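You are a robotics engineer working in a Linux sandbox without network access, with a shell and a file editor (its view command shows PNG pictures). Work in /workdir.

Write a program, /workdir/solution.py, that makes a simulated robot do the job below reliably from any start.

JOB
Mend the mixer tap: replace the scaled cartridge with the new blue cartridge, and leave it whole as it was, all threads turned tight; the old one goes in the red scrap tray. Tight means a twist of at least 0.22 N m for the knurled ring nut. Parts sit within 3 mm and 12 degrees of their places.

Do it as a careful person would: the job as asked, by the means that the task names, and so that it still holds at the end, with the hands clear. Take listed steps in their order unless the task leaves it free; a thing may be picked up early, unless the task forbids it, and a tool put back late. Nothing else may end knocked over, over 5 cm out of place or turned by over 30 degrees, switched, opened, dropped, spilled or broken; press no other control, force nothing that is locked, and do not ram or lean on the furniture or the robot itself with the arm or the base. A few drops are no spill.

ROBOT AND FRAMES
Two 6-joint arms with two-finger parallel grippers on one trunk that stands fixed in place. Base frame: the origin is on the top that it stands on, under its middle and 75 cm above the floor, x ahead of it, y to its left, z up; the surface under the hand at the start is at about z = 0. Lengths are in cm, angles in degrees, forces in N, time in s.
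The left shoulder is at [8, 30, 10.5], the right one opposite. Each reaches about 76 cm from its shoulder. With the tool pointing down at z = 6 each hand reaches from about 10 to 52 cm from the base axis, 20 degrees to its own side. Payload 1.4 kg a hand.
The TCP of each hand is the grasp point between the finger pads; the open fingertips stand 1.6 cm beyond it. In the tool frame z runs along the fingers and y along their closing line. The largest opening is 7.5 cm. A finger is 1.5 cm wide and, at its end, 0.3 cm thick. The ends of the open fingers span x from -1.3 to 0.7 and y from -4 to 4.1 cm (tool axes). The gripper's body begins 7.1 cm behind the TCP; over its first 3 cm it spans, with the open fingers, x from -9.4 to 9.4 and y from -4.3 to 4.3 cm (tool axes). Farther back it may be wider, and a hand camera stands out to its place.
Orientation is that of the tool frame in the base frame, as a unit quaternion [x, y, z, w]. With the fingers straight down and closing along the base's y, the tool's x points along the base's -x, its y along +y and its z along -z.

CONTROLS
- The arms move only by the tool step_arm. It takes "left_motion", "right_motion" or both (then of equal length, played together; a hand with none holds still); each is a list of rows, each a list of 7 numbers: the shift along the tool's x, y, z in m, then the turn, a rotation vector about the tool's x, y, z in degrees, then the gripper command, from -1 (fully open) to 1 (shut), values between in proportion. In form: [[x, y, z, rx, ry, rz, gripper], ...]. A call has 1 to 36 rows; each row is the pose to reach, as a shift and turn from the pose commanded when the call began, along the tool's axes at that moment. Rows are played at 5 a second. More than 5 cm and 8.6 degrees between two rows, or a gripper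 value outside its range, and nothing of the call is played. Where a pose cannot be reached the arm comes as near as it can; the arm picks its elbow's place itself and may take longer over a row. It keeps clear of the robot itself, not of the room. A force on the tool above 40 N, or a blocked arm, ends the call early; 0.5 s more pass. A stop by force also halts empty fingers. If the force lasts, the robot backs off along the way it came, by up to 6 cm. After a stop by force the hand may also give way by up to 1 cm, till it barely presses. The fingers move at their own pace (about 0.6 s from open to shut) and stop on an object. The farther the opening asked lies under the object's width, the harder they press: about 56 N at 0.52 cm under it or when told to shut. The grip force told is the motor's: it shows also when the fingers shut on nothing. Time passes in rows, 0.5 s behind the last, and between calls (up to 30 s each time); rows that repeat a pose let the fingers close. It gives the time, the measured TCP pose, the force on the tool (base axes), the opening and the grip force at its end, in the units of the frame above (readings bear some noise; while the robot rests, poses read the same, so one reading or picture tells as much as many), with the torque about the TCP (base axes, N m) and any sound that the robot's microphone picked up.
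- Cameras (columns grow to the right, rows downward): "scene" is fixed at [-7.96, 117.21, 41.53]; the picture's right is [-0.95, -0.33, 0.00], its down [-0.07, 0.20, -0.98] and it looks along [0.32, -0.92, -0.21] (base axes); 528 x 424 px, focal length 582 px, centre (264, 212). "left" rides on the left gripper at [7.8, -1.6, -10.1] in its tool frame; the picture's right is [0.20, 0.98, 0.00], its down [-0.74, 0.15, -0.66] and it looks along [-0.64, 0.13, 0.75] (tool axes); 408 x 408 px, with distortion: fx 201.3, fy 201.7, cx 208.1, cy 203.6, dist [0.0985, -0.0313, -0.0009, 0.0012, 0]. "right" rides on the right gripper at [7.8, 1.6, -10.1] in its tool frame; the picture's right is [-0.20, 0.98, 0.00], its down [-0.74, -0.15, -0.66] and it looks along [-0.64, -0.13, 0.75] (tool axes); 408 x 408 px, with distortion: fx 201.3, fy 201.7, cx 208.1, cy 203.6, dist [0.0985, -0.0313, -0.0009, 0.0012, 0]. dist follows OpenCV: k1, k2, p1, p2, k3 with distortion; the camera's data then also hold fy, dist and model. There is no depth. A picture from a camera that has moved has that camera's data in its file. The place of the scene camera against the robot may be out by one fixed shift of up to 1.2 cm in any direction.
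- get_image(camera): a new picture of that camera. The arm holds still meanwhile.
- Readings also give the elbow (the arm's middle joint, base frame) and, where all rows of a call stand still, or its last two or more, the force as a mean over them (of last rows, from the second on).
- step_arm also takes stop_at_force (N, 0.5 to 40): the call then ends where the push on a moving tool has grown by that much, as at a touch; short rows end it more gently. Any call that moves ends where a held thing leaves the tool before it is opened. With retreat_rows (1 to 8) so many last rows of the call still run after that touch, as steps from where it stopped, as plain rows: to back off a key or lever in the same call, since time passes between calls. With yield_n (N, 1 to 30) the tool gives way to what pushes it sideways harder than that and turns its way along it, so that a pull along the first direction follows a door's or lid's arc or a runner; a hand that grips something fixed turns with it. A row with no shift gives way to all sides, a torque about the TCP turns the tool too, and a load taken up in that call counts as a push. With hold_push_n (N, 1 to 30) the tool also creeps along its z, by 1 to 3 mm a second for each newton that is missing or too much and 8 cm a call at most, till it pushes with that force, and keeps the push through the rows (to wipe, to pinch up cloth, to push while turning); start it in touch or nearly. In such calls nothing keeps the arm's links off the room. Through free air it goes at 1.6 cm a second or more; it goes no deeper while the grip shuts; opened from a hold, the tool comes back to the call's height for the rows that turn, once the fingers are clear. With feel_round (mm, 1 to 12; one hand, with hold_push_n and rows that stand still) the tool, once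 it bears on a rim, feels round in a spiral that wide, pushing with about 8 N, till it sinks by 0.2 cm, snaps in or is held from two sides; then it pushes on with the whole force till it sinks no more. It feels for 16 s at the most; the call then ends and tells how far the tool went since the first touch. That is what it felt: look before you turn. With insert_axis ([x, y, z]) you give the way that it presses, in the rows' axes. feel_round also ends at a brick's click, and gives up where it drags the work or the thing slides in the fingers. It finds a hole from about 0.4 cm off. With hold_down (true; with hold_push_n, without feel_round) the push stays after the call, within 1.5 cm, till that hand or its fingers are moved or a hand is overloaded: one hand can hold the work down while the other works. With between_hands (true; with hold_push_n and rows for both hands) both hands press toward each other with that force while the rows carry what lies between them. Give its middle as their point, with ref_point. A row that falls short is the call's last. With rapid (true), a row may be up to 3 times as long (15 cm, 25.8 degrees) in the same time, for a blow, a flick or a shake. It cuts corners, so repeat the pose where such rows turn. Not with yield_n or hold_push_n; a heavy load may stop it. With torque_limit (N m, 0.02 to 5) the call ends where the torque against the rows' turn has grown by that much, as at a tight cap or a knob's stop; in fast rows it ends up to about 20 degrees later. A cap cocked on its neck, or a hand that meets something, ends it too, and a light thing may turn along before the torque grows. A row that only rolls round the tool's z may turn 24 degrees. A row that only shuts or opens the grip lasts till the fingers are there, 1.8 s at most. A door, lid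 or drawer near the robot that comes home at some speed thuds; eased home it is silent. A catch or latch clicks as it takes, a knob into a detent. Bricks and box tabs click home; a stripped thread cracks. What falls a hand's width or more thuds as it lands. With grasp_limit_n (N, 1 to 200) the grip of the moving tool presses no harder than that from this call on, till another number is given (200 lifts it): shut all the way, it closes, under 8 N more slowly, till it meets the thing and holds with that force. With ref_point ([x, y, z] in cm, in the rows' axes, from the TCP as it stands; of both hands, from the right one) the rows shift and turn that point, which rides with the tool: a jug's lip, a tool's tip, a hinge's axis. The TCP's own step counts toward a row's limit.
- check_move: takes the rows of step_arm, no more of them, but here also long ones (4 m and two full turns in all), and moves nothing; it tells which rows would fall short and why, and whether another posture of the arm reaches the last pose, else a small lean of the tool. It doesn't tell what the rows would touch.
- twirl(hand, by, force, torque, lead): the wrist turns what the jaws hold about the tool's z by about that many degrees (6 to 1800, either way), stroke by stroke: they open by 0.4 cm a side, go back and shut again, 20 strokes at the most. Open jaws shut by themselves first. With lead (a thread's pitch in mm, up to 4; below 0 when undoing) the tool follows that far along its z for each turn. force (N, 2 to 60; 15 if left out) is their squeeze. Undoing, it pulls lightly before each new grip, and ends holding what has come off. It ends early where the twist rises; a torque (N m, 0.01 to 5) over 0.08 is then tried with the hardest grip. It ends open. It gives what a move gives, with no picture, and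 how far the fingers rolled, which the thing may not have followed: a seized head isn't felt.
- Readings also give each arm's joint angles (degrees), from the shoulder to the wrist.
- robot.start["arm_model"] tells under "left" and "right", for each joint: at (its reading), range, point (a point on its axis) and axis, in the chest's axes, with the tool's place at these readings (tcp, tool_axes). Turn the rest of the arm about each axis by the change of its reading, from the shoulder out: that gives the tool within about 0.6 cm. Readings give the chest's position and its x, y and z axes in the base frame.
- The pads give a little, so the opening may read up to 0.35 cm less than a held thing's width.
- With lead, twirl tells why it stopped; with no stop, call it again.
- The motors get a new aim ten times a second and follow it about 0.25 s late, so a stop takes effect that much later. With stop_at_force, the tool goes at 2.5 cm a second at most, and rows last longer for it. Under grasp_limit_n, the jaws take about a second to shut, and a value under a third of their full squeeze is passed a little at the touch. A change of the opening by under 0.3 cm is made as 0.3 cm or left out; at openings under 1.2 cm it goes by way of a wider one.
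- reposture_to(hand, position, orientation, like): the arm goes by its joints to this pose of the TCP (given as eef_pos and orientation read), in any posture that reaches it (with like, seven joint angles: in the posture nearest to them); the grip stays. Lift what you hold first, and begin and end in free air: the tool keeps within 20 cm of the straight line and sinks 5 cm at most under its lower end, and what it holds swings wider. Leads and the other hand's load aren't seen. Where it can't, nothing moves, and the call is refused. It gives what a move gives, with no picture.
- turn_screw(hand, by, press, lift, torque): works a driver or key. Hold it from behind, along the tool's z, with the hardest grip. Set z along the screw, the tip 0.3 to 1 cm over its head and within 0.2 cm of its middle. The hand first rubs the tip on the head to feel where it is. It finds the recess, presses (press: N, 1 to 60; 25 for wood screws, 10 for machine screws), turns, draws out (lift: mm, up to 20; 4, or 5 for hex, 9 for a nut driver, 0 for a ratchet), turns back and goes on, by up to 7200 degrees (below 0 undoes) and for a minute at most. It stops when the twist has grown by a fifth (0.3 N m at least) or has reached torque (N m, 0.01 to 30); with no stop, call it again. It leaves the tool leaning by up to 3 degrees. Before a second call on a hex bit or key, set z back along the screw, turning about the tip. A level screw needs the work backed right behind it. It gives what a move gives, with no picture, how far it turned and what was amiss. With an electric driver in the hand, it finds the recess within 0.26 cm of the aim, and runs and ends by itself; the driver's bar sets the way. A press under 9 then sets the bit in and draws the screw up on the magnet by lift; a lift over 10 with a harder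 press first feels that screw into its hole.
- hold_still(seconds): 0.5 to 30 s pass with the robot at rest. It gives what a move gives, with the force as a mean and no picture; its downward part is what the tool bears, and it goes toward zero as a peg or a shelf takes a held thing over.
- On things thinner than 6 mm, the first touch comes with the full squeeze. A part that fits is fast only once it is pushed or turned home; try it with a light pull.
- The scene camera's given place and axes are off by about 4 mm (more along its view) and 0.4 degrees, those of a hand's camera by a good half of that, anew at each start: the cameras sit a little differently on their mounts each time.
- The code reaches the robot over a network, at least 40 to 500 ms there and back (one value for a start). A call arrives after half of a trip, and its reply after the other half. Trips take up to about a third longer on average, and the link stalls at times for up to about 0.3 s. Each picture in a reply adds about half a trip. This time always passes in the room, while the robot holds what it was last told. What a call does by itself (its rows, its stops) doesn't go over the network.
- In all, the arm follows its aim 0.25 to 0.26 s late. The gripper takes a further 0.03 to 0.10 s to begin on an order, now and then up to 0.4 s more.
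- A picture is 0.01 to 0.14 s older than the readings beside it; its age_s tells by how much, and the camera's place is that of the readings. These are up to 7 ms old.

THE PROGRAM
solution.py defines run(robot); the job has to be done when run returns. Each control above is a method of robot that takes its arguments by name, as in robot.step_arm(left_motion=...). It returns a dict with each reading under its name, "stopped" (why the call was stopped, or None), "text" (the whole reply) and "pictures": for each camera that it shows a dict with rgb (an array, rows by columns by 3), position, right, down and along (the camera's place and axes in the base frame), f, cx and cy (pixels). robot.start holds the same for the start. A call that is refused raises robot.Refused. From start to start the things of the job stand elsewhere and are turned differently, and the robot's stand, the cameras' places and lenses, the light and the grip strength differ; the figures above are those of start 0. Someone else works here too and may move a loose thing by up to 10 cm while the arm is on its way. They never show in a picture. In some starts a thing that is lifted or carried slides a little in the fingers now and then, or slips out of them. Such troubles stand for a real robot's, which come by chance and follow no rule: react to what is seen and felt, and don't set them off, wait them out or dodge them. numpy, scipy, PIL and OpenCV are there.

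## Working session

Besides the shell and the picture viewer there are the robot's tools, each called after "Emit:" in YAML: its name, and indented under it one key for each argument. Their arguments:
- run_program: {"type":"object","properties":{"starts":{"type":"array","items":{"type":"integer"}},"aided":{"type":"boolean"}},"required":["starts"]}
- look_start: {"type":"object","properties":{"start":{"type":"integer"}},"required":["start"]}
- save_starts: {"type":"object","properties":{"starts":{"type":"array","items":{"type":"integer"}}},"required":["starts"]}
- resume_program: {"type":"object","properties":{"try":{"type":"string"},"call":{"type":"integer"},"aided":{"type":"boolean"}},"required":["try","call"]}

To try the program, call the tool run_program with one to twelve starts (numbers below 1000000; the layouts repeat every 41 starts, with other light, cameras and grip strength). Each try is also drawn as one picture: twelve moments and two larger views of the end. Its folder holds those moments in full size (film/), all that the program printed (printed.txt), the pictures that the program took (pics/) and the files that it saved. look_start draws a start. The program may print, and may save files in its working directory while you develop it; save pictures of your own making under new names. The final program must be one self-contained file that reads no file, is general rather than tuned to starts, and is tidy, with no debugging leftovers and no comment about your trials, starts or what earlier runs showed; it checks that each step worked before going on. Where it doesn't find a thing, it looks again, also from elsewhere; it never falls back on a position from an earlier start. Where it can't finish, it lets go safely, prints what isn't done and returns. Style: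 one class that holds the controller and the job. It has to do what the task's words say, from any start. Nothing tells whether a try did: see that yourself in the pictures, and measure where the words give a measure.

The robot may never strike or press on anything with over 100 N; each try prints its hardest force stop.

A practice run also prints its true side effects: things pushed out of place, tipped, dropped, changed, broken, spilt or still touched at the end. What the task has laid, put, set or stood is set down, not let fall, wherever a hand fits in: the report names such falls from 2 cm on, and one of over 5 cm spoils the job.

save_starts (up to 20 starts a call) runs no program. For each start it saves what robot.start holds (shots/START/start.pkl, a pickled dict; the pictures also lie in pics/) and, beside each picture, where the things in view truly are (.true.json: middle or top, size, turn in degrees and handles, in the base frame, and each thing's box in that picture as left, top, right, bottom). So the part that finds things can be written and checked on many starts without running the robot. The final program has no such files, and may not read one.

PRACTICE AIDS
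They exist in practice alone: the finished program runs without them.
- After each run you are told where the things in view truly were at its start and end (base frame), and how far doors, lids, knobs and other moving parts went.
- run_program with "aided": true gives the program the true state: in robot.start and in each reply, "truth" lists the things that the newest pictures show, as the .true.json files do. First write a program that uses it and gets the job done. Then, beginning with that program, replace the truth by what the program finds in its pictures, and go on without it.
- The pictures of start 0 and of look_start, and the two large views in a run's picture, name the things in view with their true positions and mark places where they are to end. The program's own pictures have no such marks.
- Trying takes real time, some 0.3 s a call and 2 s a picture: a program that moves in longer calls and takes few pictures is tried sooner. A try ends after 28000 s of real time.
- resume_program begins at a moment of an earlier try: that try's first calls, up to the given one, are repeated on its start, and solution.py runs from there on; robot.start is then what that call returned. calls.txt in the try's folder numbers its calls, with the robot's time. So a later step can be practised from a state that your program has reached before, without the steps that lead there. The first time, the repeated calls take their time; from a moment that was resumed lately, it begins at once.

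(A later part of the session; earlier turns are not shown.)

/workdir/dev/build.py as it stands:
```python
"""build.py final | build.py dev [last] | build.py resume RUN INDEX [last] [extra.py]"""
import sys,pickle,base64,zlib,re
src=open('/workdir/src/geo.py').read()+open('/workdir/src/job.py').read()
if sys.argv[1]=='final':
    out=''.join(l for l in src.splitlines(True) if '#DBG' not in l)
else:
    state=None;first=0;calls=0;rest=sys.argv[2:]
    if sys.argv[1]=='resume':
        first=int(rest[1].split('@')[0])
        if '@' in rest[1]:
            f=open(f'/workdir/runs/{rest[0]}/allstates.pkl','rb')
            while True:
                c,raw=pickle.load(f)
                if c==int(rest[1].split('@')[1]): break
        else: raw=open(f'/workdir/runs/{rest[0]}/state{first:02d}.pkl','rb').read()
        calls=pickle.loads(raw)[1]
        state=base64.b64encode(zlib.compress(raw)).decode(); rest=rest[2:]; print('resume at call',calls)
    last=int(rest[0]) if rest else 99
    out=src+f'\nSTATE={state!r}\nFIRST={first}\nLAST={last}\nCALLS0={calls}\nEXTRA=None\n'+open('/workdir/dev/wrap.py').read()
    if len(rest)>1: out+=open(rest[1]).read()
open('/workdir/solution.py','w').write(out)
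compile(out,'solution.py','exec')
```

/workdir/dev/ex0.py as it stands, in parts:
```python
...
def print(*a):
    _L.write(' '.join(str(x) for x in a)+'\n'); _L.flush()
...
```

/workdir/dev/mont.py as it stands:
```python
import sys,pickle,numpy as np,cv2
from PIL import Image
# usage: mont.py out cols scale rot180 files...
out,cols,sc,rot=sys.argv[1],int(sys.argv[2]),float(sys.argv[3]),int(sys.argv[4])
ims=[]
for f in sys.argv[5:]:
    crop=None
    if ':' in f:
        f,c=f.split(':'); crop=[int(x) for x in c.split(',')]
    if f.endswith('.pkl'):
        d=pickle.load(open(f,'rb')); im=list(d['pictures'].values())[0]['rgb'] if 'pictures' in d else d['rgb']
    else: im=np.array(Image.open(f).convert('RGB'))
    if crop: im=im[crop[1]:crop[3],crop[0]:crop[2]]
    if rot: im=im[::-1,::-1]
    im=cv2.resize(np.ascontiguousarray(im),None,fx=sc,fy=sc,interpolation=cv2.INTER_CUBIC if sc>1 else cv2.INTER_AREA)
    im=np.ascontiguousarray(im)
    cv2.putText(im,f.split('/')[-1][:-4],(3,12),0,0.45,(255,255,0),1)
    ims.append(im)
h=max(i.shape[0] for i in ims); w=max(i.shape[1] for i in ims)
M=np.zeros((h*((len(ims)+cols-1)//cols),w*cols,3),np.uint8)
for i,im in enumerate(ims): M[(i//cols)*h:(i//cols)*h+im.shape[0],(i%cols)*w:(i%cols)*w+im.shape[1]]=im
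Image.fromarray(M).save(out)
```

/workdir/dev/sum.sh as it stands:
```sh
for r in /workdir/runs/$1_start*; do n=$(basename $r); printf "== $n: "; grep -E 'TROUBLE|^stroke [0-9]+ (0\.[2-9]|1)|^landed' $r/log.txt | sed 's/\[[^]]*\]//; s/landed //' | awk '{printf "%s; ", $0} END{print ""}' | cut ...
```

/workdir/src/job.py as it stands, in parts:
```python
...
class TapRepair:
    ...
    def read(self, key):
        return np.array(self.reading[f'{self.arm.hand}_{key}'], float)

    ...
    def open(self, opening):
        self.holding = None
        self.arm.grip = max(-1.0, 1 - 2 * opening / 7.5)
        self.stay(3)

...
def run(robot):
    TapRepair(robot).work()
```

```bash
cd /workdir && python3 - <<'E'
import glob,json,numpy as np,subprocess
fs=[]
for s in range(30,41):
    r=f'runs/046_start{s}'
    calls=[l.split() for l in open(r+'/calls.txt')]
    t=np.array([float(c[1]) for c in calls]); d=np.diff(t)
    print(s,'gaps',[(int(calls[i+1][0]),round(d[i])) for i in np.where(d>11)[0]],'other',[(c[0],c[3]) for c in calls if c[3] not in('step_arm','get_image')], open(r+'/printed.txt').read().strip())
    fs.append(sorted(glob.glob(r+'/pics/*_left.png'))[-1])
subprocess.run(['python3','dev/mont.py','/tmp/a.png','4','0.95','0']+fs+['runs/046_start30/film/10_1164s.png:150,60,528,424'])
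E
cat runs/046_start30/pics/002_right.json
```

```text
30 gaps [(433, 17)] other [('423', 'reposture_to')] The tap is mended, and the old cartridge is in the tray.
31 gaps [(31, 16)] other [] The tap is mended, and the old cartridge is in the tray.
32 gaps [(31, 16)] other [] The tap is mended, and the old cartridge is in the tray.
33 gaps [(31, 16), (400, 14)] other [] The tap is mended, and the old cartridge is in the tray.
34 gaps [(31, 16)] other [] The tap is mended, and the old cartridge is in the tray.
35 gaps [(127, 15)] other [('118', 'reposture_to')] The tap is mended, and the old cartridge is in the tray.
36 gaps [] other [] The tap is mended, and the old cartridge is in the tray.
37 gaps [(29, 17)] other [] The tap is mended, and the old cartridge is in the tray.
38 gaps [(33, 16)] other [] The tap is mended, and the old cartridge is in the tray.
39 gaps [(29, 16)] other [] The tap is mended, and the old cartridge is in the tray.
40 gaps [(29, 16)] other [] The tap is mended, and the old cartridge is in the tray.
{"position": [15.73, -19.56, 31.85], "right": [-0.4801, 0.8741, 0.0738], "down": [0.4675, 0.1837, 0.8647], "along": [0.7422, 0.4497, -0.497], "f": 201.3, "cx": 208.1, "cy": 203.6, "fy": 201.7, "dist": [0.0985, -0.0313, -0.0009, 0.0012, 0], "model": "radial", "age_s": 0.041}
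```

View /tmp/a.png

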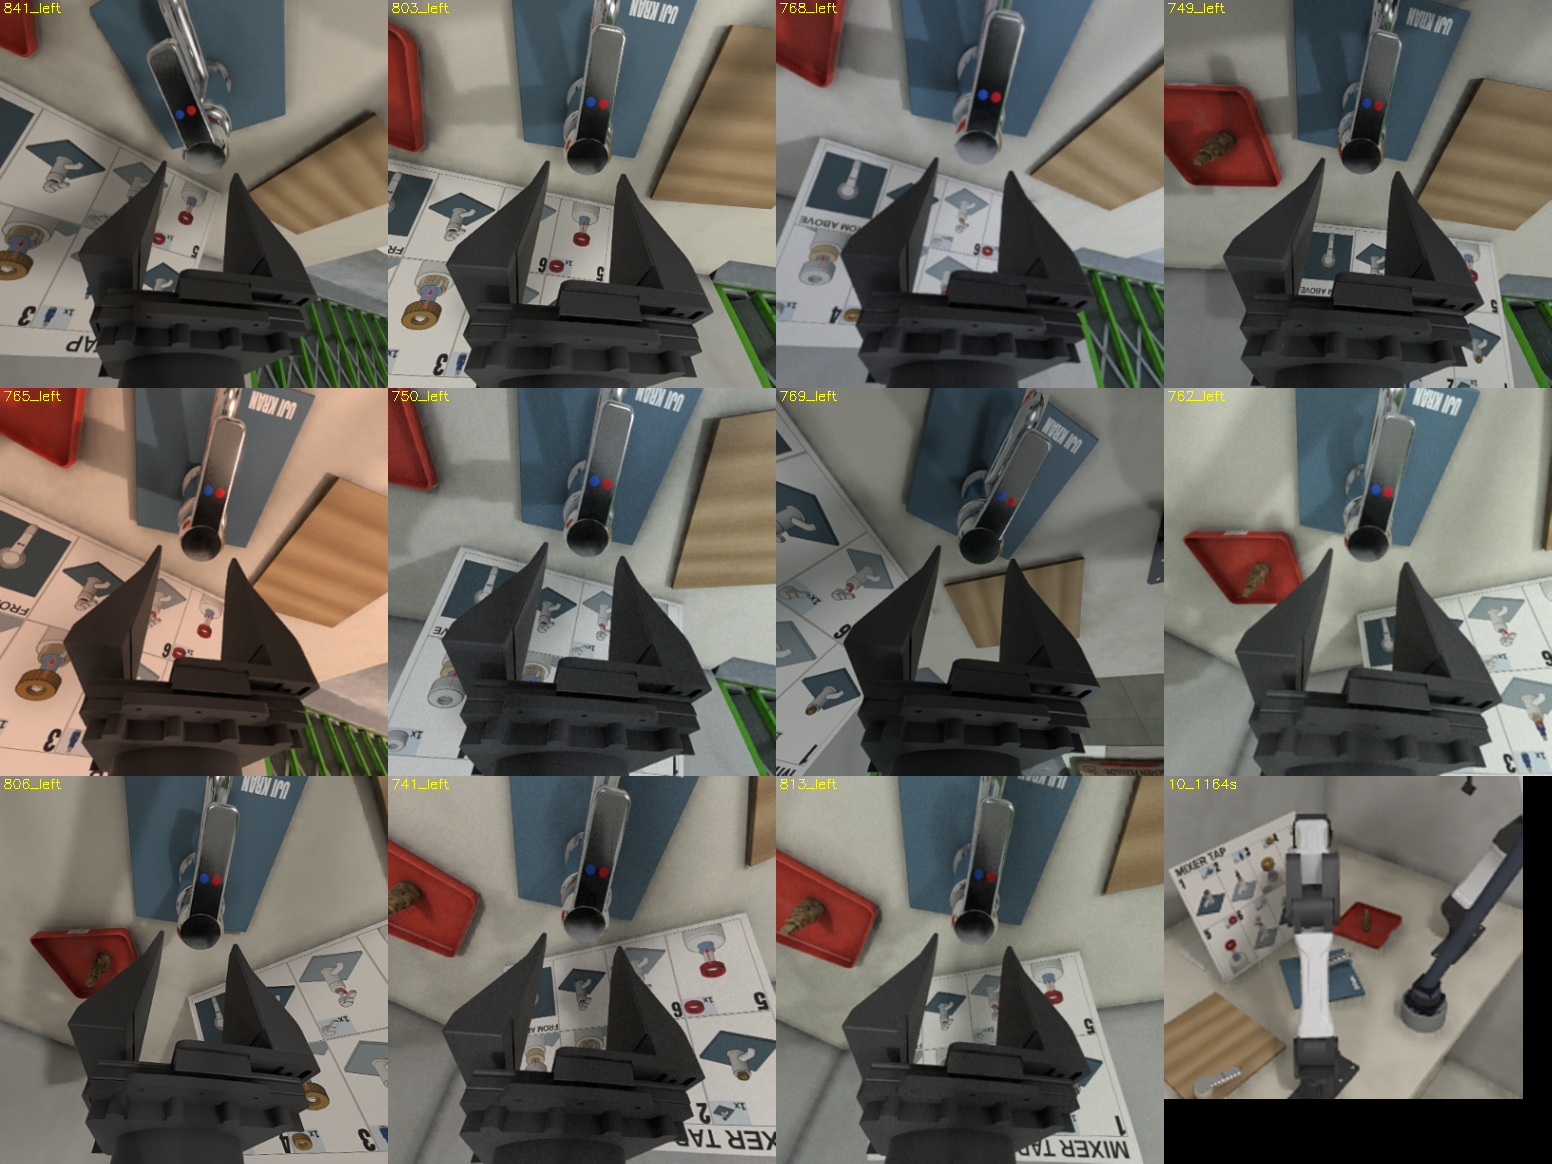

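```bash
cd /workdir && cat > dev/around.py <<'E'
import glob,sys,subprocess
def pics(run):
    calls=[l.split() for l in open(f'runs/{run}/calls.txt')]
    g=[int(c[0]) for c in calls if c[3]=='get_image']
    fs=sorted(f for f in glob.glob(f'runs/{run}/pics/*.png') if '/000_' not in f)
    assert len(g)==len(fs),(len(g),len(fs))
    return list(zip(g,fs))
fs=[]
for a in sys.argv[3:]:
    run,call,nb,na=a.split(':'); p=pics(run); k=next(i for i,(c,f) in enumerate(p) if c>int(call))
    sel=p[k-int(nb):k+int(na)]; print(run,[c for c,f in sel]); fs+=[f for c,f in sel]
subprocess.run(['python3','dev/mont.py','/tmp/a.png',sys.argv[1],sys.argv[2],'0']+fs)
E
python3 dev/around.py 6 0.65 046_start30:423:4:8 046_start35:118:4:8 046_start33:400:6:0
```

```text
046_start30 [400, 402, 411, 419, 425, 427, 429, 432, 434, 443, 450, 452]
046_start35 [96, 106, 112, 114, 120, 122, 124, 126, 128, 137, 159, 181]
046_start33 [389, 391, 393, 395, 397, 399]
```

View /tmp/a.png

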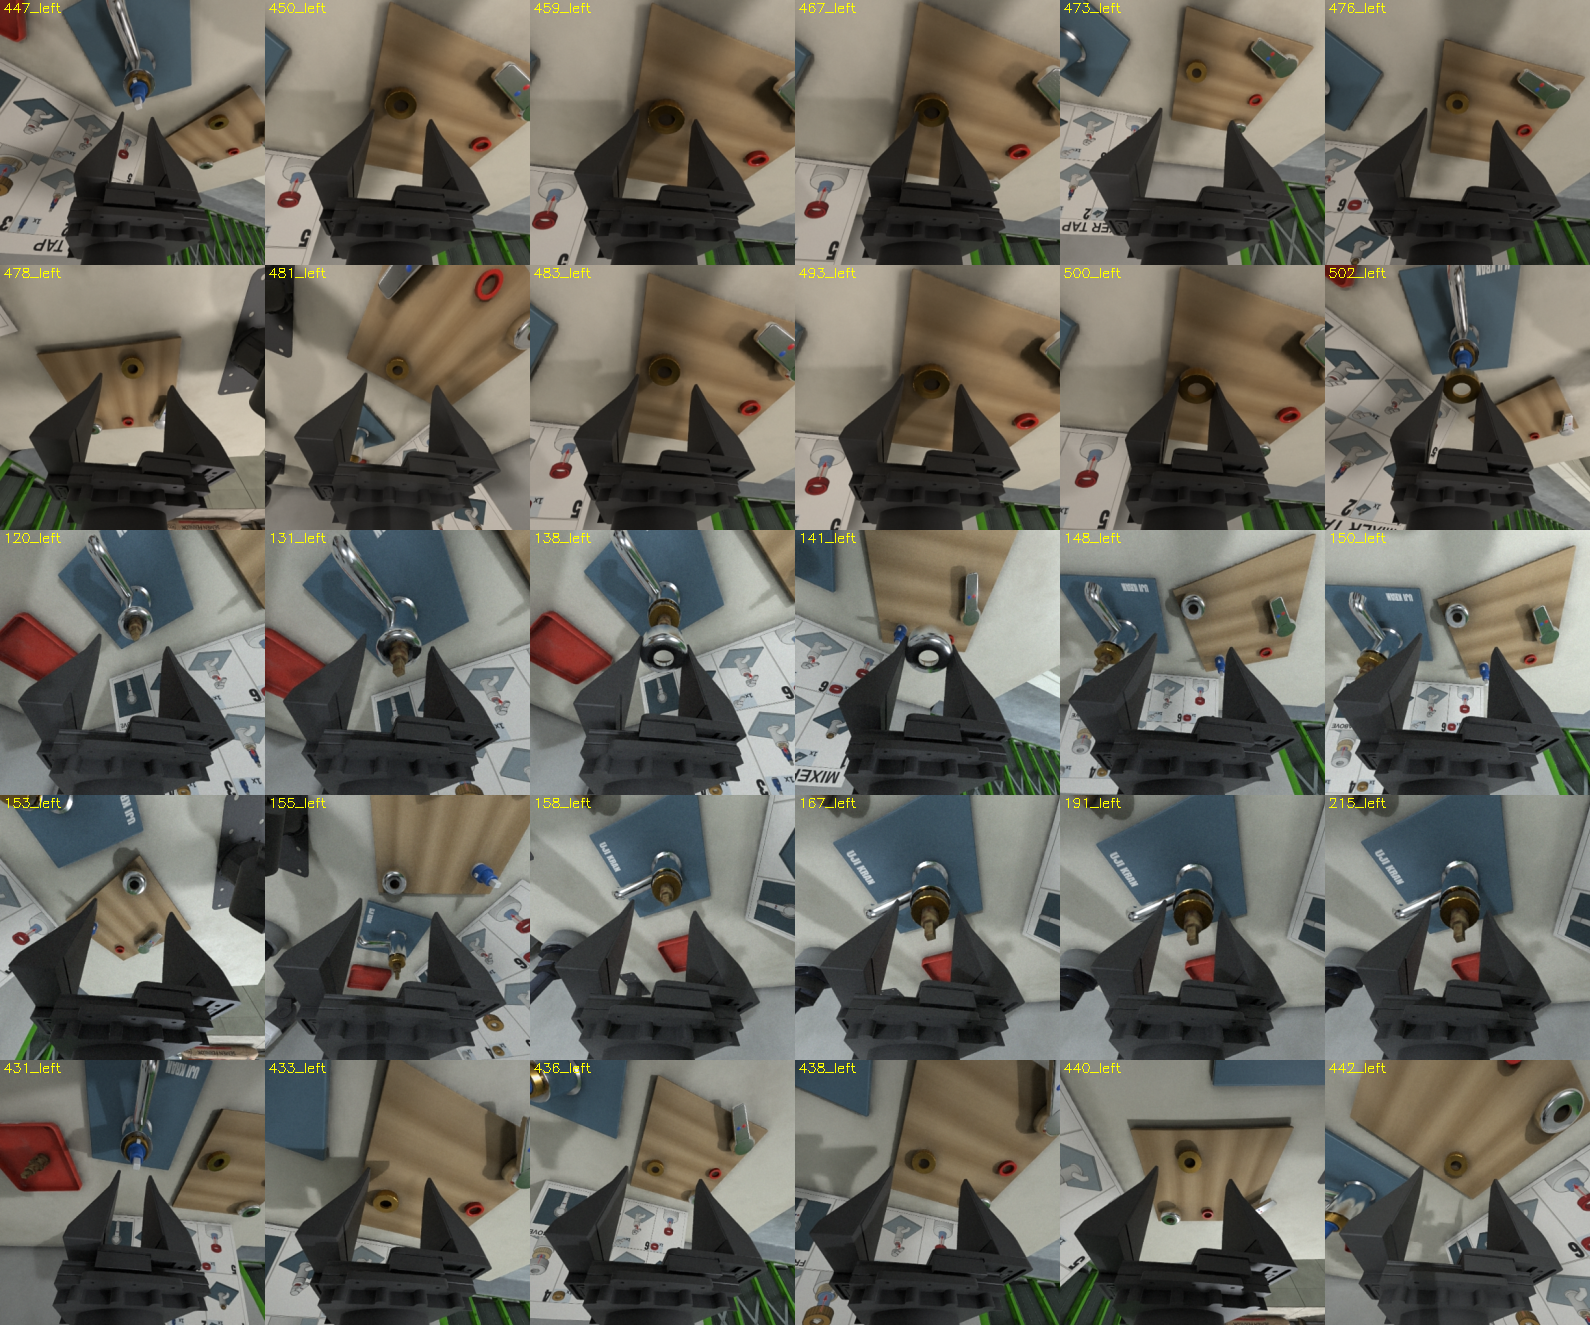

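```bash
cd /workdir && python3 dev/build.py dev && python3 -c "
import random; random.seed(5)
print([l+41*random.randrange(100,24000) for l in list(range(30,41))+[0]])"
```

```text
[840981, 347301, 485800, 931717, 880099, 716223, 43086, 629674, 338698, 876004, 73799, 214799]
```

Emit:
run_program:
  starts: [840981,347301,485800,931717,880099,716223,43086,629674,338698,876004,73799,214799]
  aided: true

```text
start 840981: the program ran to its end; ended at 1517 s after 802 calls; force stops 0; side effects: none; picture: runs/047_start840981/film.png
truly, at the start (base frame, cm): mixer tap middle [25.5, 4.4, 4.9], turned -36.0 degrees; blue cartridge middle [36.8, 29.4, 4.5], turned -94.0 degrees; dome cover middle [26.5, 5.8, 9.6], turned -36.0 degrees; mixer lever middle [24.8, 3.5, 13.2], turned -36.0 degrees; red scrap tray top [28.7, -19.5, 0.4], turned -83.0 degrees; spare parts board middle [30.4, 35.8, 0.6], turned -94.0 degrees; red scrap tray middle [28.7, -19.5, 1.1], turned -83.0 degrees; mixer tap leaflet middle [51.1, -0.7, 13.3], turned -92.0 degrees
truly, at the end (base frame, cm): mixer tap middle [25.5, 4.4, 4.9], turned -36.0 degrees; blue cartridge middle [26.4, 5.7, 10.1], turned -37.0 degrees; red collar ring middle [26.5, 5.8, 11.2], turned -32.0 degrees; dome cover middle [26.5, 5.8, 9.6], turned -38.0 degrees; mixer lever middle [21.1, 41.2, 2.3], turned -19.0 degrees; scaled cartridge middle [28.1, -17.6, 3.8], turned -52.0 degrees; red scrap tray top [28.7, -19.5, 0.4], turned -83.0 degrees; spare parts board middle [30.4, 35.8, 0.6], turned -94.0 degrees
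Stopped: the lever has moved. Not done: fit the lever; take the hand away.

start 347301: the program ran to its end; ended at 1125 s after 724 calls; force stops 0; side effects: none; picture: runs/047_start347301/film.png
truly, at the start (base frame, cm): mixer tap middle [25.2, 8.2, 4.9], turned -87.0 degrees; blue cartridge middle [35.6, 27.8, 4.5], turned -83.0 degrees; dome cover middle [26.9, 8.3, 9.6], turned -87.0 degrees; mixer lever middle [24.1, 8.1, 13.2], turned -87.0 degrees; red scrap tray top [30.3, -19.6, 0.4], turned -104.0 degrees; spare parts board middle [28.1, 32.9, 0.6], turned -83.0 degrees; red scrap tray middle [30.3, -19.6, 1.1], turned -104.0 degrees; mixer tap leaflet middle [53.3, -3.7, 13.3], turned -94.0 degrees
truly, at the end (base frame, cm): mixer tap middle [25.2, 8.2, 4.9], turned -87.0 degrees; dome cover middle [26.9, 8.3, 9.6], turned -87.0 degrees; mixer lever middle [24.1, 8.1, 13.2], turned -86.0 degrees; spare parts board middle [28.1, 32.9, 0.6], turned -83.0 degrees
The tap is mended, and the old cartridge is in the tray.

start 485800: the program ran to its end; ended at 1095 s after 707 calls; force stops 0; side effects: none; picture: runs/047_start485800/film.png
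truly, at the start (base frame, cm): mixer tap middle [27.9, 12.4, 4.9], turned -79.0 degrees; blue cartridge middle [37.0, 33.6, 4.5], turned -96.0 degrees; dome cover middle [29.5, 12.8, 9.6], turned -79.0 degrees; mixer lever middle [26.8, 12.2, 13.2], turned -79.0 degrees; red scrap tray top [29.6, -9.0, 0.4], turned -105.0 degrees; spare parts board middle [30.9, 40.3, 0.6], turned -96.0 degrees; mixer tap leaflet middle [58.3, 14.1, 13.3], turned -90.0 degrees; red scrap tray middle [29.6, -9.0, 1.1], turned -105.0 degrees
truly, at the end (base frame, cm): mixer tap middle [27.9, 12.4, 4.9], turned -79.0 degrees; dome cover middle [29.5, 12.8, 9.6], turned -79.0 degrees; mixer lever middle [26.8, 12.2, 13.2], turned -78.0 degrees; scaled cartridge middle [28.6, -7.2, 3.8], turned -105.0 degrees; red scrap tray top [29.6, -9.0, 0.4], turned -105.0 degrees; spare parts board middle [30.9, 40.3, 0.6], turned -96.0 degrees
The tap is mended, and the old cartridge is in the tray.

start 931717: the program ran to its end; ended at 1013 s after 715 calls; force stops 0; side effects: none; picture: runs/047_start931717/film.png
truly, at the start (base frame, cm): mixer tap middle [20.4, 14.5, 4.9], turned -97.0 degrees; blue cartridge middle [37.6, 31.1, 4.5], turned -95.0 degrees; red collar ring middle [22.1, 14.3, 11.2], turned -97.0 degrees; dome cover middle [22.1, 14.3, 9.6], turned -97.0 degrees; mixer lever middle [19.3, 14.7, 13.2], turned -97.0 degrees; red scrap tray top [29.9, -6.8, 0.4], turned -85.0 degrees; spare parts board middle [31.3, 37.7, 0.6], turned -95.0 degrees; mixer tap leaflet middle [58.1, 24.8, 13.3], turned -93.0 degrees; red scrap tray middle [29.9, -6.8, 1.1], turned -85.0 degrees
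truly, at the end (base frame, cm): mixer tap middle [20.4, 14.5, 4.9], turned -97.0 degrees; red collar ring middle [22.1, 14.4, 11.2], turned -97.0 degrees; dome cover middle [22.1, 14.3, 9.6], turned -96.0 degrees; mixer lever middle [19.3, 14.6, 13.2], turned -96.0 degrees; scaled cartridge middle [29.1, -5.0, 3.8], turned -99.0 degrees; red scrap tray top [29.9, -6.8, 0.4], turned -85.0 degrees; spare parts board middle [31.3, 37.7, 0.6], turned -95.0 degrees; mixer tap leaflet middle [58.1, 24.8, 13.3], turned -93.0 degrees
The tap is mended, and the old cartridge is in the tray.

start 880099: the program ran to its end; ended at 1104 s after 735 calls; force stops 0; side effects: none; picture: runs/047_start880099/film.png
truly, at the start (base frame, cm): mixer tap middle [30.3, 13.5, 4.9], turned -67.0 degrees; blue cartridge middle [38.6, 36.4, 4.5], turned -75.0 degrees; dome cover middle [31.8, 14.2, 9.6], turned -67.0 degrees; mixer lever middle [29.3, 13.1, 13.2], turned -67.0 degrees; red scrap tray top [32.5, -7.6, 0.4], turned -86.0 degrees; spare parts board middle [30.5, 40.4, 0.6], turned -75.0 degrees; mixer tap leaflet middle [57.3, 13.4, 13.3], turned -87.0 degrees; red scrap tray middle [32.5, -7.6, 1.1], turned -86.0 degrees
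truly, at the end (base frame, cm): mixer tap middle [30.3, 13.6, 4.9], turned -67.0 degrees; dome cover middle [31.8, 14.2, 9.6], turned -66.0 degrees; mixer lever middle [29.3, 13.1, 13.2], turned -66.0 degrees; scaled cartridge middle [31.5, -5.7, 3.8], turned -176.0 degrees; red scrap tray top [32.5, -7.6, 0.4], turned -86.0 degrees; spare parts board middle [30.5, 40.4, 0.6], turned -75.0 degrees; mixer tap leaflet middle [57.3, 13.4, 13.3], turned -87.0 degrees
The tap is mended, and the old cartridge is in the tray.

start 716223: the program ran to its end; ended at 1075 s after 714 calls; force stops 0; side effects: none; picture: runs/047_start716223/film.png
truly, at the start (base frame, cm): mixer tap middle [30.0, 12.7, 4.9], turned -86.0 degrees; blue cartridge middle [38.1, 35.4, 4.5], turned -68.0 degrees; red collar ring middle [31.7, 12.9, 11.2], turned -86.0 degrees; dome cover middle [31.7, 12.9, 9.6], turned -86.0 degrees; mixer lever middle [28.9, 12.7, 13.2], turned -86.0 degrees; red scrap tray top [31.3, -13.4, 0.4], turned -85.0 degrees; spare parts board middle [29.5, 38.4, 0.6], turned -68.0 degrees; mixer tap leaflet middle [57.2, 16.2, 13.3], turned -92.0 degrees; red scrap tray middle [31.3, -13.4, 1.1], turned -85.0 degrees
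truly, at the end (base frame, cm): mixer tap middle [30.1, 12.7, 4.9], turned -86.0 degrees; dome cover middle [31.8, 12.9, 9.6], turned -87.0 degrees; mixer lever middle [29.0, 12.6, 13.2], turned -86.0 degrees; scaled cartridge middle [29.8, -11.9, 3.8], turned -86.0 degrees; red scrap tray top [31.3, -13.4, 0.4], turned -85.0 degrees; spare parts board middle [29.5, 38.4, 0.6], turned -67.0 degrees; mixer tap leaflet middle [57.2, 16.2, 13.3], turned -92.0 degrees
The tap is mended, and the old cartridge is in the tray.

start 43086: the program ran to its end; ended at 1241 s after 822 calls; force stops 0; side effects: none; picture: runs/047_start43086/film.png
truly, at the start (base frame, cm): mixer tap middle [29.3, 14.2, 4.9], turned -48.0 degrees; blue cartridge middle [38.0, 33.6, 4.5], turned -94.0 degrees; red collar ring middle [30.5, 15.4, 11.2], turned -48.0 degrees; dome cover middle [30.5, 15.4, 9.6], turned -48.0 degrees; mixer lever middle [28.5, 13.5, 13.2], turned -48.0 degrees; spare parts board middle [31.7, 40.1, 0.6], turned -94.0 degrees; mixer tap leaflet middle [57.8, 14.2, 13.3], turned -92.0 degrees; red scrap tray middle [26.4, -9.1, 1.1], turned -72.0 degrees
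truly, at the end (base frame, cm): mixer tap middle [29.3, 14.2, 4.9], turned -48.0 degrees; dome cover middle [30.5, 15.4, 9.6], turned -48.0 degrees; mixer lever middle [28.5, 13.4, 13.2], turned -46.0 degrees; scaled cartridge middle [25.9, -6.9, 3.8], turned -163.0 degrees; red scrap tray top [26.4, -9.1, 0.4], turned -72.0 degrees; spare parts board middle [31.7, 40.1, 0.6], turned -94.0 degrees; mixer tap leaflet middle [57.8, 14.2, 13.3], turned -92.0 degrees
The tap is mended, and the old cartridge is in the tray.

start 629674: the program ran to its end; ended at 976 s after 699 calls; force stops 0; side effects: none; picture: runs/047_start629674/film.png
truly, at the start (base frame, cm): mixer tap middle [22.0, 9.1, 4.9], turned -124.0 degrees; blue cartridge middle [37.0, 34.1, 4.5], turned -85.0 degrees; dome cover middle [23.4, 8.2, 9.6], turned -124.0 degrees; mixer lever middle [21.1, 9.7, 13.2], turned -124.0 degrees; red scrap tray top [29.1, -14.8, 0.4], turned -111.0 degrees; spare parts board middle [29.6, 39.5, 0.6], turned -85.0 degrees; mixer tap leaflet middle [58.1, 16.7, 13.3], turned -93.0 degrees; red scrap tray middle [29.1, -14.8, 1.1], turned -111.0 degrees
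truly, at the end (base frame, cm): mixer tap middle [22.0, 9.1, 4.9], turned -124.0 degrees; dome cover middle [23.4, 8.2, 9.6], turned -120.0 degrees; mixer lever middle [21.1, 9.7, 13.2], turned -124.0 degrees; scaled cartridge middle [28.6, -12.6, 3.8], turned -22.0 degrees; red scrap tray top [29.1, -14.8, 0.4], turned -111.0 degrees; spare parts board middle [29.6, 39.5, 0.6], turned -85.0 degrees; mixer tap leaflet middle [58.1, 16.7, 13.3], turned -93.0 degrees
The tap is mended, and the old cartridge is in the tray.

start 338698: the program ran to its end; ended at 1179 s after 717 calls; force stops 0; side effects: none; picture: runs/047_start338698/film.png
truly, at the start (base frame, cm): mixer tap middle [24.7, 6.0, 4.9], turned -136.0 degrees; blue cartridge middle [37.2, 28.9, 4.5], turned -82.0 degrees; dome cover middle [25.9, 4.8, 9.6], turned -136.0 degrees; mixer lever middle [23.9, 6.8, 13.2], turned -136.0 degrees; red scrap tray top [27.8, -19.2, 0.4], turned -122.0 degrees; spare parts board middle [29.6, 33.9, 0.6], turned -82.0 degrees; red scrap tray middle [27.8, -19.2, 1.1], turned -122.0 degrees; mixer tap leaflet middle [55.9, 7.9, 13.3], turned -94.0 degrees
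truly, at the end (base frame, cm): mixer tap middle [24.7, 6.0, 4.9], turned -136.0 degrees; dome cover middle [25.9, 4.8, 9.6], turned -135.0 degrees; mixer lever middle [24.0, 6.8, 13.2], turned -136.0 degrees; scaled cartridge middle [26.2, -16.0, 3.8], turned -122.0 degrees; red scrap tray top [27.8, -19.2, 0.4], turned -122.0 degrees; spare parts board middle [29.6, 33.9, 0.6], turned -82.0 degrees
The tap is mended, and the old cartridge is in the tray.

start 876004: the program ran to its end; ended at 980 s after 685 calls; force stops 0; side effects: none; picture: runs/047_start876004/film.png
truly, at the start (base frame, cm): mixer tap middle [33.1, 15.1, 4.9], turned -125.0 degrees; blue cartridge middle [37.6, 35.9, 4.5], turned -85.0 degrees; dome cover middle [34.5, 14.2, 9.6], turned -125.0 degrees; mixer lever middle [32.2, 15.8, 13.2], turned -125.0 degrees; red scrap tray top [30.4, -11.7, 0.4], turned -61.0 degrees; spare parts board middle [30.3, 41.3, 0.6], turned -85.0 degrees; red scrap tray middle [30.4, -11.7, 1.1], turned -61.0 degrees; mixer tap leaflet middle [58.2, 10.5, 13.3], turned -95.0 degrees
truly, at the end (base frame, cm): mixer tap middle [33.1, 15.1, 4.9], turned -125.0 degrees; dome cover middle [34.5, 14.2, 9.6], turned -125.0 degrees; mixer lever middle [32.2, 15.7, 13.2], turned -124.0 degrees; scaled cartridge middle [29.5, -10.1, 3.8], turned -151.0 degrees; red scrap tray top [30.4, -11.7, 0.4], turned -61.0 degrees; spare parts board middle [30.3, 41.2, 0.6], turned -85.0 degrees
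The tap is mended, and the old cartridge is in the tray.

start 73799: the program ran to its end; ended at 1073 s after 690 calls; force stops 0; side effects: none; picture: runs/047_start73799/film.png
truly, at the start (base frame, cm): mixer tap middle [29.2, 18.1, 4.9], turned -119.0 degrees; blue cartridge middle [35.5, 38.2, 4.5], turned -98.0 degrees; dome cover middle [30.7, 17.3, 9.6], turned -119.0 degrees; mixer lever middle [28.2, 18.6, 13.2], turned -119.0 degrees; mixer tap leaflet middle [58.0, 8.3, 13.3], turned -94.0 degrees; red scrap tray middle [29.3, -8.2, 1.1], turned -55.0 degrees; spare parts board middle [29.6, 45.1, 0.6], turned -98.0 degrees
truly, at the end (base frame, cm): mixer tap middle [29.2, 18.1, 4.9], turned -119.0 degrees; dome cover middle [30.7, 17.3, 9.6], turned -120.0 degrees; mixer lever middle [28.2, 18.6, 13.2], turned -119.0 degrees; scaled cartridge middle [28.2, -6.1, 3.8], turned -148.0 degrees; red scrap tray top [29.3, -8.2, 0.4], turned -55.0 degrees; spare parts board middle [29.6, 45.1, 0.6], turned -98.0 degrees
The tap is mended, and the old cartridge is in the tray.

start 214799: the program ran to its end; ended at 1193 s after 773 calls; force stops 0; side effects: none; picture: runs/047_start214799/film.png
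truly, at the start (base frame, cm): mixer tap middle [30.4, 15.0, 4.9], turned -64.0 degrees; blue cartridge middle [36.5, 39.3, 4.5], turned -102.0 degrees; red collar ring middle [32.0, 15.8, 11.2], turned -64.0 degrees; dome cover middle [32.0, 15.8, 9.6], turned -64.0 degrees; mixer lever middle [29.5, 14.6, 13.2], turned -64.0 degrees; red scrap tray top [30.2, -8.5, 0.4], turned -78.0 degrees; mixer tap leaflet middle [56.8, 15.6, 13.3], turned -91.0 degrees; spare parts board middle [31.1, 46.5, 0.6], turned -102.0 degrees; red scrap tray middle [30.2, -8.5, 1.1], turned -78.0 degrees
truly, at the end (base frame, cm): mixer tap middle [30.4, 15.0, 4.9], turned -64.0 degrees; red collar ring middle [31.9, 15.8, 11.2], turned -59.0 degrees; dome cover middle [32.0, 15.8, 9.6], turned -60.0 degrees; mixer lever middle [29.5, 14.6, 13.2], turned -64.0 degrees; scaled cartridge middle [29.1, -6.9, 3.8], turned -61.0 degrees; red scrap tray top [30.2, -8.5, 0.4], turned -78.0 degrees; spare parts board middle [31.1, 46.6, 0.6], turned -102.0 degrees; mixer tap leaflet middle [56.8, 15.6, 13.3], turned -91.0 degrees
The tap is mended, and the old cartridge is in the tray.
```

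```bash
cd /workdir; bash dev/sum.sh 047; awk '/===== 11/{p=1} p' runs/047_start840981/log.txt | grep -vE 'hypothesis|tint|  sink' | cut -c1-220 | head -70; cat dev/ov.py | head -40; cat dev/env.py
```

```text
== 047_start214799: TROUBLE the lever slipped out of the fingers ; new cartridge -0.30 ; nut 0.58 ; stroke 6 0.50; stroke 7 0.58; dome 0.06 ; collar -0.08 ; lever -0.11 ; 
== 047_start338698: new cartridge -0.15 ; nut 0.29 ; stroke 6 0.55; dome -0.08 ; collar -0.24 ; lever -0.03 ; 
== 047_start347301: new cartridge -0.29 ; nut 0.48 ; stroke 6 0.52; dome -0.05 ; collar -0.12 ; lever 0.04 ; 
== 047_start43086: new cartridge -0.08 ; TROUBLE the nut slipped out of the fingers ; TROUBLE the nut does not sit right in the fingers ; nut 0.71 ; stroke 7 0.64; dome -0.03 ; collar -0.12 ; lever 0.04 ; 
== 047_start485800: new cartridge -0.11 ; nut 0.53 ; stroke 6 0.62; dome -0.09 ; collar -0.33 ; lever 0.05 ; 
== 047_start629674: new cartridge -0.28 ; nut 0.39 ; stroke 6 0.50; stroke 7 0.86; dome -0.13 ; collar -0.10 ; lever -0.02 ; 
== 047_start716223: new cartridge -0.28 ; nut 0.50 ; stroke 6 0.60; dome -0.00 ; collar -0.18 ; lever 0.01 ; 
== 047_start73799: new cartridge -0.17 ; nut 0.51 ; stroke 6 0.53; dome -0.07 ; collar 0.07 ; lever 0.00 ; 
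== 047_start840981: new cartridge -0.20 ; nut 0.50 ; stroke 6 0.92; dome -0.12 ; collar -0.14 ; TROUBLE the lever has moved ; TROUBLE the lever has moved ; TROUBLE the lever has moved ; TROUBLE the lever has moved ; TROUBLE the lever has moved ; TROUBLE the lever has moved ; TROUBLE the lever has moved ; TROUBLE the lever has moved ; TROUBLE the lever has moved ; 
== 047_start876004: new cartridge -0.24 ; nut 0.54 ; stroke 6 0.57; dome -0.06 ; collar -0.01 ; lever 0.05 ; 
== 047_start880099: new cartridge -0.24 ; nut 0.58 ; stroke 6 0.58; dome 1.44 ; dome -0.03 ; collar -0.04 ; lever 0.01 ; 
== 047_start931717: new cartridge -0.14 ; nut 0.91 ; nut 0.48 ; stroke 6 0.60; dome -0.05 ; collar -0.08 ; lever 0.07 ; 
===== 11 refit ['lever'] call 653 cpu 44.41
GRASP lever [-0.13 -0.22  1.87  4.71 -8.16 59.87]
    #654 t1027.7 n29 l [22.35 44.27  6.71] err [-0.1  -0.07 -0.05] [ 0.1  0.3 -0. ] F [0.6, 0.7, 2.1] T [0.04, 0.1, -0.01] w 5.96 0.10  
spot lever [22.52 44.46  1.33] -17.42 tilt 0.10 moved [-0.02  0.01 -0.02] support 0.83
      [fit134]
    #656 t1031.6 n13 l [20.28 42.47 19.  ] err [ 0.07 -0.01 -0.13] [ 0.4 -0.1  0.7] F [3.5, 1.1, 1.5] T [0.07, -0.02, 0.07] w 7.51 0.20  
search lever [22.54 44.45  1.35] [(array([21.36, 41.81,  2.26]), 47), (array([21.36, 41.8 ,  2.28]), 47), (array([27.23,  6.21,  0.47]), 20), (array([17.65, 74.3 ,  1.91]), 17)]
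      [fit135]
    #658 t1040.0 n9 l [18.98 39.98 12.5 ] err [-0.13 -0.19 -0.1 ] [0.1 0.2 0.3] F [2.9, 1.1, 2.6] T [0.04, 0.07, 0.03] w 7.51 0.00  
    #660 t1045.7 n23 l [22.27 38.95 12.5 ] err [-0.11 -0.33 -0.11] [-0.3 -0.2 -0.5] F [2.0, 2.7, 1.8] T [-0.03, 0.02, -0.03] w 7.51 0.10  
    #662 t1053.3 n32 l [18.83 43.42 12.5 ] err [-0.18 -0.13 -0.06] [0.4 0.3 0.4] F [2.1, 0.7, 2.6] T [-0.01, 0.05, 0.05] w 7.51 0.00  
      [fit136]
      [fit137]
      [fit138]
examined lever [21.38 41.77  2.71] tilt 4.75 yaw -18.49 score 84.82
      [fit139]
TROUBLE the lever has moved ['refit', 'pick_up', 'grasp', 'come_to', 'sight']
    #664 t1070.1 n13 l [18.83 43.42 18.  ] err [-0.08 -0.27 -0.24] [-0.4 -0.3 -0.2] F [-0.9, 1.0, -3.1] T [-0.07, 0.0, -0.05] w 7.51 0.00  
GRASP lever [-0.13 -0.22  1.87  4.71 -8.16 59.87]
    #665 t1075.9 n24 l [22.11 44.29  6.69] err [-0.25 -0.09  0.01] [ 0.2  0.4 -0.4] F [-0.2, 0.7, 2.4] T [0.02, 0.03, -0.05] w 5.99 0.10  
spot lever [22.52 44.42  1.32] -18.09 tilt 0.07 moved [0.27 0.01 0.02] support 0.76
      [fit140]
    #667 t1077.7 n2 l [22.34 44.25  5.98] err [-0.15 -0.37 -0.15] [-0.9  0.2 -0.3] F [2.0, 3.8, 0.5] T [-0.07, -0.01, -0.05] w 5.99 0.00  
    #668 t1078.8 n2 l [22.34 44.25  5.98] err [-0.01 -0.09 -0.1 ] [-0.1 -0.1 -0.2] F [-3.0, -1.4, -0.4] T [-0.04, 0.05, -0.06] w 5.99 0.00  
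    #669 t1079.9 n2 l [22.34 44.25  5.68] err [0.06 0.03 0.1 ] [ 0.2 -0.2 -0.2] F [0.4, 0.4, 2.9] T [-0.07, 0.0, -0.05] w 5.99 0.10  
    #670 t1081.1 n2 l [22.34 44.25  5.38] err [ 0.01 -0.04  0.02] [ 0.2 -0.3 -0.2] F [-0.6, 0.4, 2.5] T [-0.07, -0.02, -0.05] w 5.99 0.00  
    #671 t1082.2 n2 l [22.34 44.25  5.08] err [-0.01 -0.04  0.04] [ 0.2 -0.2 -0.2] F [-1.1, -0.1, 2.3] T [-0.04, 0.04, -0.04] w 5.99 0.00  
    #672 t1083.3 n2 l [22.34 44.25  4.78] err [ 0.02  0.02 -0.04] [-0.2  0.2 -0.2] F [-0.6, -0.2, 2.0] T [-0.06, 0.01, -0.04] w 5.99 0.00  
    #673 t1084.5 n2 l [22.34 44.25  4.48] err [ 0.01  0.05 -0.05] [-0.  -0.   0.4] F [-0.9, 0.5, 2.5] T [-0.04, -0.05, -0.03] w 5.99 0.00  
    #674 t1085.6 n2 l [22.34 44.25  4.18] err [ 0.03 -0.01  0.04] [ 0.  -0.1  0.3] F [0.7, 1.5, 1.0] T [-0.06, -0.01, -0.03] w 5.99 0.00  
    #675 t1086.8 n2 l [22.34 44.25  3.88] err [ 0.01 -0.   -0.01] [ 0.2 -0.2  0.2] F [-0.7, 1.1, 2.3] T [-0.06, 0.03, -0.03] w 5.99 0.00  
spot lever [22.55 44.47  1.35] -17.24 tilt 0.16 moved [0.03 0.06 0.04] support 0.80
      [fit141]
    #677 t1091.0 n15 l [20.26 42.44 19.  ] err [ 0.09 -0.1  -0.19] [ 0.2 -0.4  0.7] F [2.3, 1.4, 1.9] T [0.04, -0.01, 0.04] w 7.51 0.00  
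search lever [22.52 44.42  1.32] [(array([21.34, 41.81,  2.27]), 46), (array([21.35, 41.78,  2.35]), 45), (array([27.23,  6.21,  0.47]), 20), (array([17.58, 74.2 ,  1.94]), 17)]
      [fit142]
    #679 t1098.6 n9 l [18.97 39.98 12.5 ] err [-0.12 -0.25 -0.05] [-0.2  0.1  0.5] F [-0.6, 0.7, 1.8] T [-0.03, 0.07, 0.0] w 7.51 0.00  
    #681 t1104.3 n23 l [22.25 38.95 12.5 ] err [-0.04 -0.26 -0.01] [-0.3 -0.2 -0.2] F [1.3, 2.2, 1.3] T [-0.05, 0.0, -0.06] w 7.51 0.10  
    #683 t1111.9 n32 l [18.81 43.42 12.5 ] err [-0.2  -0.13  0.03] [0.2 0.3 0.5] F [-0.2, -0.4, 2.3] T [0.05, 0.11, 0.06] w 7.51 0.10  
      [fit143]
      [fit144]
      [fit145]
examined lever [21.39 41.77  2.67] tilt 4.25 yaw -18.44 score 87.28
      [fit146]
TROUBLE the lever has moved ['refit', 'pick_up', 'grasp', 'come_to', 'sight']
    #685 t1129.2 n13 l [18.81 43.42 18.  ] err [ 0.   -0.24 -0.22] [-0.4 -0.4 -0.4] F [-1.6, -0.1, -1.8] T [-0.03, -0.06, -0.02] w 7.51 0.10  
GRASP lever [-0.13 -0.22  1.87  4.71 -8.16 59.87]
    #686 t1135.0 n24 l [22.1  44.3   6.65] err [-0.25 -0.12 -0.07] [ 0.   0.3 -0.4] F [0.4, 0.0, 2.4] T [0.01, 0.04, -0.08] w 5.99 0.10  
spot lever [22.53 44.4   1.33] -18.18 tilt 0.02 moved [ 0.26 -0.01  0.06] support 0.76
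      [fit147]
    #688 t1136.6 n2 l [22.34 44.23  6.  ] err [-0.09 -0.29 -0.22] [-0.6 -0.2 -0.4] F [1.5, 3.1, 1.6] T [-0.06, 0.0, -0.03] w 5.99 0.10  
    #689 t1137.7 n2 l [22.34 44.23  6.  ] err [ 0.04 -0.06 -0.07] [ 0.  -0.2 -0.2] F [0.8, 2.9, -0.3] T [-0.02, -0.03, -0.06] w 5.99 0.10  
    #690 t1138.9 n2 l [22.34 44.23  5.7 ] err [-0.02 -0.06  0.04] [ 0.  -0.2 -0.2] F [-0.4, 1.0, 1.2] T [-0.05, 0.0, -0.07] w 5.99 0.00  
    #691 t1140.0 n2 l [22.34 44.23  5.4 ] err [0.01 0.04 0.08] [ 0.1 -0.2 -0. ] F [-0.7, 0.1, 0.8] T [-0.08, 0.0, -0.01] w 5.99 0.00  
    #692 t1141.2 n2 l [22.34 44.23  5.1 ] err [0.03 0.01 0.  ] [-0.2  0.1 -0.1] F [-0.7, -0.2, 1.5] T [-0.06, 0.02, -0.06] w 5.99 0.10  
    #693 t1142.4 n2 l [22.34 44.23  4.8 ] err [-0.01 -0.01 -0.03] [-0.1  0.  -0.1] F [0.5, 1.2, 1.9] T [-0.08, -0.01, -0.09] w 5.99 0.00  
    #694 t1143.5 n2 l [22.34 44.23  4.5 ] err [-0.01  0.   -0.06] [ 0.  0. -0.] F [-2.1, -0.2, 0.9] T [-0.05, -0.01, -0.07] w 5.99 0.00  
    #695 t1144.7 n2 l [22.34 44.23  4.2 ] err [0.05 0.01 0.05] [ 0.  0. -0.] F [-1.0, 1.6, 1.9] T [-0.07, 0.02, -0.02] w 5.99 0.20  
    #696 t1145.8 n2 l [22.34 44.23  3.9 ] err [-0.    0.02 -0.02] [0.  0.  0.1] F [-0.6, -0.5, 2.6] T [-0.07, 0.01, -0.07] w 5.99 0.10  
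spot lever [22.54 44.51  1.35] -17.11 tilt 0.22 moved [0.01 0.11 0.02] support 0.81
      [fit148]
    #698 t1150.1 n15 l [20.27 42.43 19.  ] err [ 0.01  0.06 -0.17] [ 0.3 -0.3  0.4] F [3.0, 1.5, 2.6] T [0.05, -0.02, 0.04] w 7.51 0.00  
search lever [22.53 44.4   1.33] [(array([21.35, 41.78,  2.35]), 46), (array([21.34, 41.77,  2.37]), 46), (array([27.23,  6.21,  0.47]), 20), (array([17.49, 74.22,  1.93]), 17)]
      [fit149]
    #700 t1158.3 n9 l [18.97 39.95 12.5 ] err [-0.15 -0.15 -0.18] [-0.2  0.1  0.1] F [1.6, 3.0, 2.1] T [-0.01, 0.07, -0.01] w 7.51 0.10  
    #702 t1164.1 n23 l [22.25 38.92 12.5 ] err [-0.08 -0.21 -0.01] [-0.5 -0.3 -0.4] F [-0.1, 1.4, 2.4] T [-0.09, -0.02, -0.06] w 7.51 0.00  
    #704 t1171.6 n32 l [18.81 43.39 12.5 ] err [-0.17 -0.13 -0.05] [0.1 0.2 0.4] F [1.0, -0.3, 2.6] T [0.06, 0.09, 0.05] w 7.51 0.10  
      [fit150]
      [fit151]
      [fit152]
"""ov.py RUN cols scale half n1 n2 ... : overlays of fits (rotated 180), cropped round the fit (half=0: whole)"""
import sys,glob,pickle,numpy as np,cv2
from PIL import Image
sys.path.insert(0,'/workdir/src')
from geo import *
def load(run,n):
    d=pickle.load(open(glob.glob(f"/workdir/runs/{run}"+("" if "_" in run else "*")+f"/fit{int(n):03d}_*.pkl")[0],'rb'))
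    pic=SimpleNamespace(**d['pic']); pic.rgb=np.float32(pic.rgb); pic.edges=edge_maps(pic.rgb)
    return pic,d
def draw(pic,stack,pose,others,sc,half,label='',centre=None,gain=1.5):
    im=cv2.resize(np.uint8(np.clip(pic.rgb*gain,0,255)),None,fx=sc,fy=sc,interpolation=cv2.INTER_CUBIC)
    pts,tan=seen_edges(pic,stack,pose,others) if stack else (np.zeros((0,3)),0)
    if len(pts):
        px,nm=pixels_and_normals(pic,pose,pts,tan); g,c=nearest_edges(pic,px,nm,1.5)
        for p,a,b in zip(px,g,c):
            cv2.circle(im,tuple(np.int32(np.round(((p+0.5)*sc-0.5)*8))),8,(0,255,0) if abs(a)<0.75 and b>0.3 else (255,0,255),-1,cv2.LINE_AA,3)
    if half:
        c=project(pic,carry(pose,[[0,0,max(stack.values())+1]]))[0] if centre is None else np.array(centre)
        x,y=np.int32(np.clip(c,half,408-half)*sc); h=int(half*sc); im=im[y-h:y+h,x-h:x+h]
    im=np.ascontiguousarray(im[::-1,::-1]); cv2.putText(im,label,(3,14),0,0.5,(255,255,0),1)
    return im
def sheet(ims,cols,out='/tmp/a.png'):
    h=max(i.shape[0] for i in ims); w=max(i.shape[1] for i in ims)
    M=np.zeros((h*((len(ims)+cols-1)//cols),w*cols,3),np.uint8)
    for i,im in enumerate(ims): M[(i//cols)*h:(i//cols)*h+im.shape[0],(i%cols)*w:(i%cols)*w+im.shape[1]]=im
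    Image.fromarray(M).save(out)
if __name__=='__main__':
    run,cols,sc,half=sys.argv[1],int(sys.argv[2]),float(sys.argv[3]),int(sys.argv[4]); ims=[]
    for n in sys.argv[5:]:
        raw=n.endswith('r'); n=n.rstrip('r'); pic,d=load(run,n)
        c=project(pic,carry(d['fit']['pose'],[[0,0,max(d['stack'].values())+1]]))[0]
        ims.append(draw(pic,{} if raw else d['stack'],d['fit']['pose'],d['others'],sc,half,f"{n} {list(d['stack'])[-1]} {d['fit']['support']:.2f}",c))
    sheet(ims,cols)
import sys,glob,pickle
sys.path.insert(0,'/workdir/dev')
from ov import *
import ov
src=open('/workdir/src/geo.py').read()+open('/workdir/src/job.py').read()
G={}
exec(compile(src,'all','exec'),G)
G.update(note=lambda *a:None,show=lambda *a:None,trace=lambda *a:None)
globals().update({k:v for k,v in G.items() if not k.startswith('__')})
np.set_printoptions(suppress=True,precision=2,linewidth=220)
def job_of(run,index=None):
    f=open(glob.glob(f'/workdir/runs/{run}'+('' if '_' in run else '*')+'/allstates.pkl')[0],'rb'); last=None
    while True:
        try: c,raw=pickle.load(f)
        except EOFError: break
        last=raw
        if index is not None and c>=index: break
    st,_,reading=pickle.loads(last)
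    job=TapRepair.__new__(TapRepair); vars(job).update(st); job.reading=reading; vars(job).setdefault('tried_lanes',[])
    return job
import geo; geo.SHAPES=SHAPES
class Refused(Exception): pass
```

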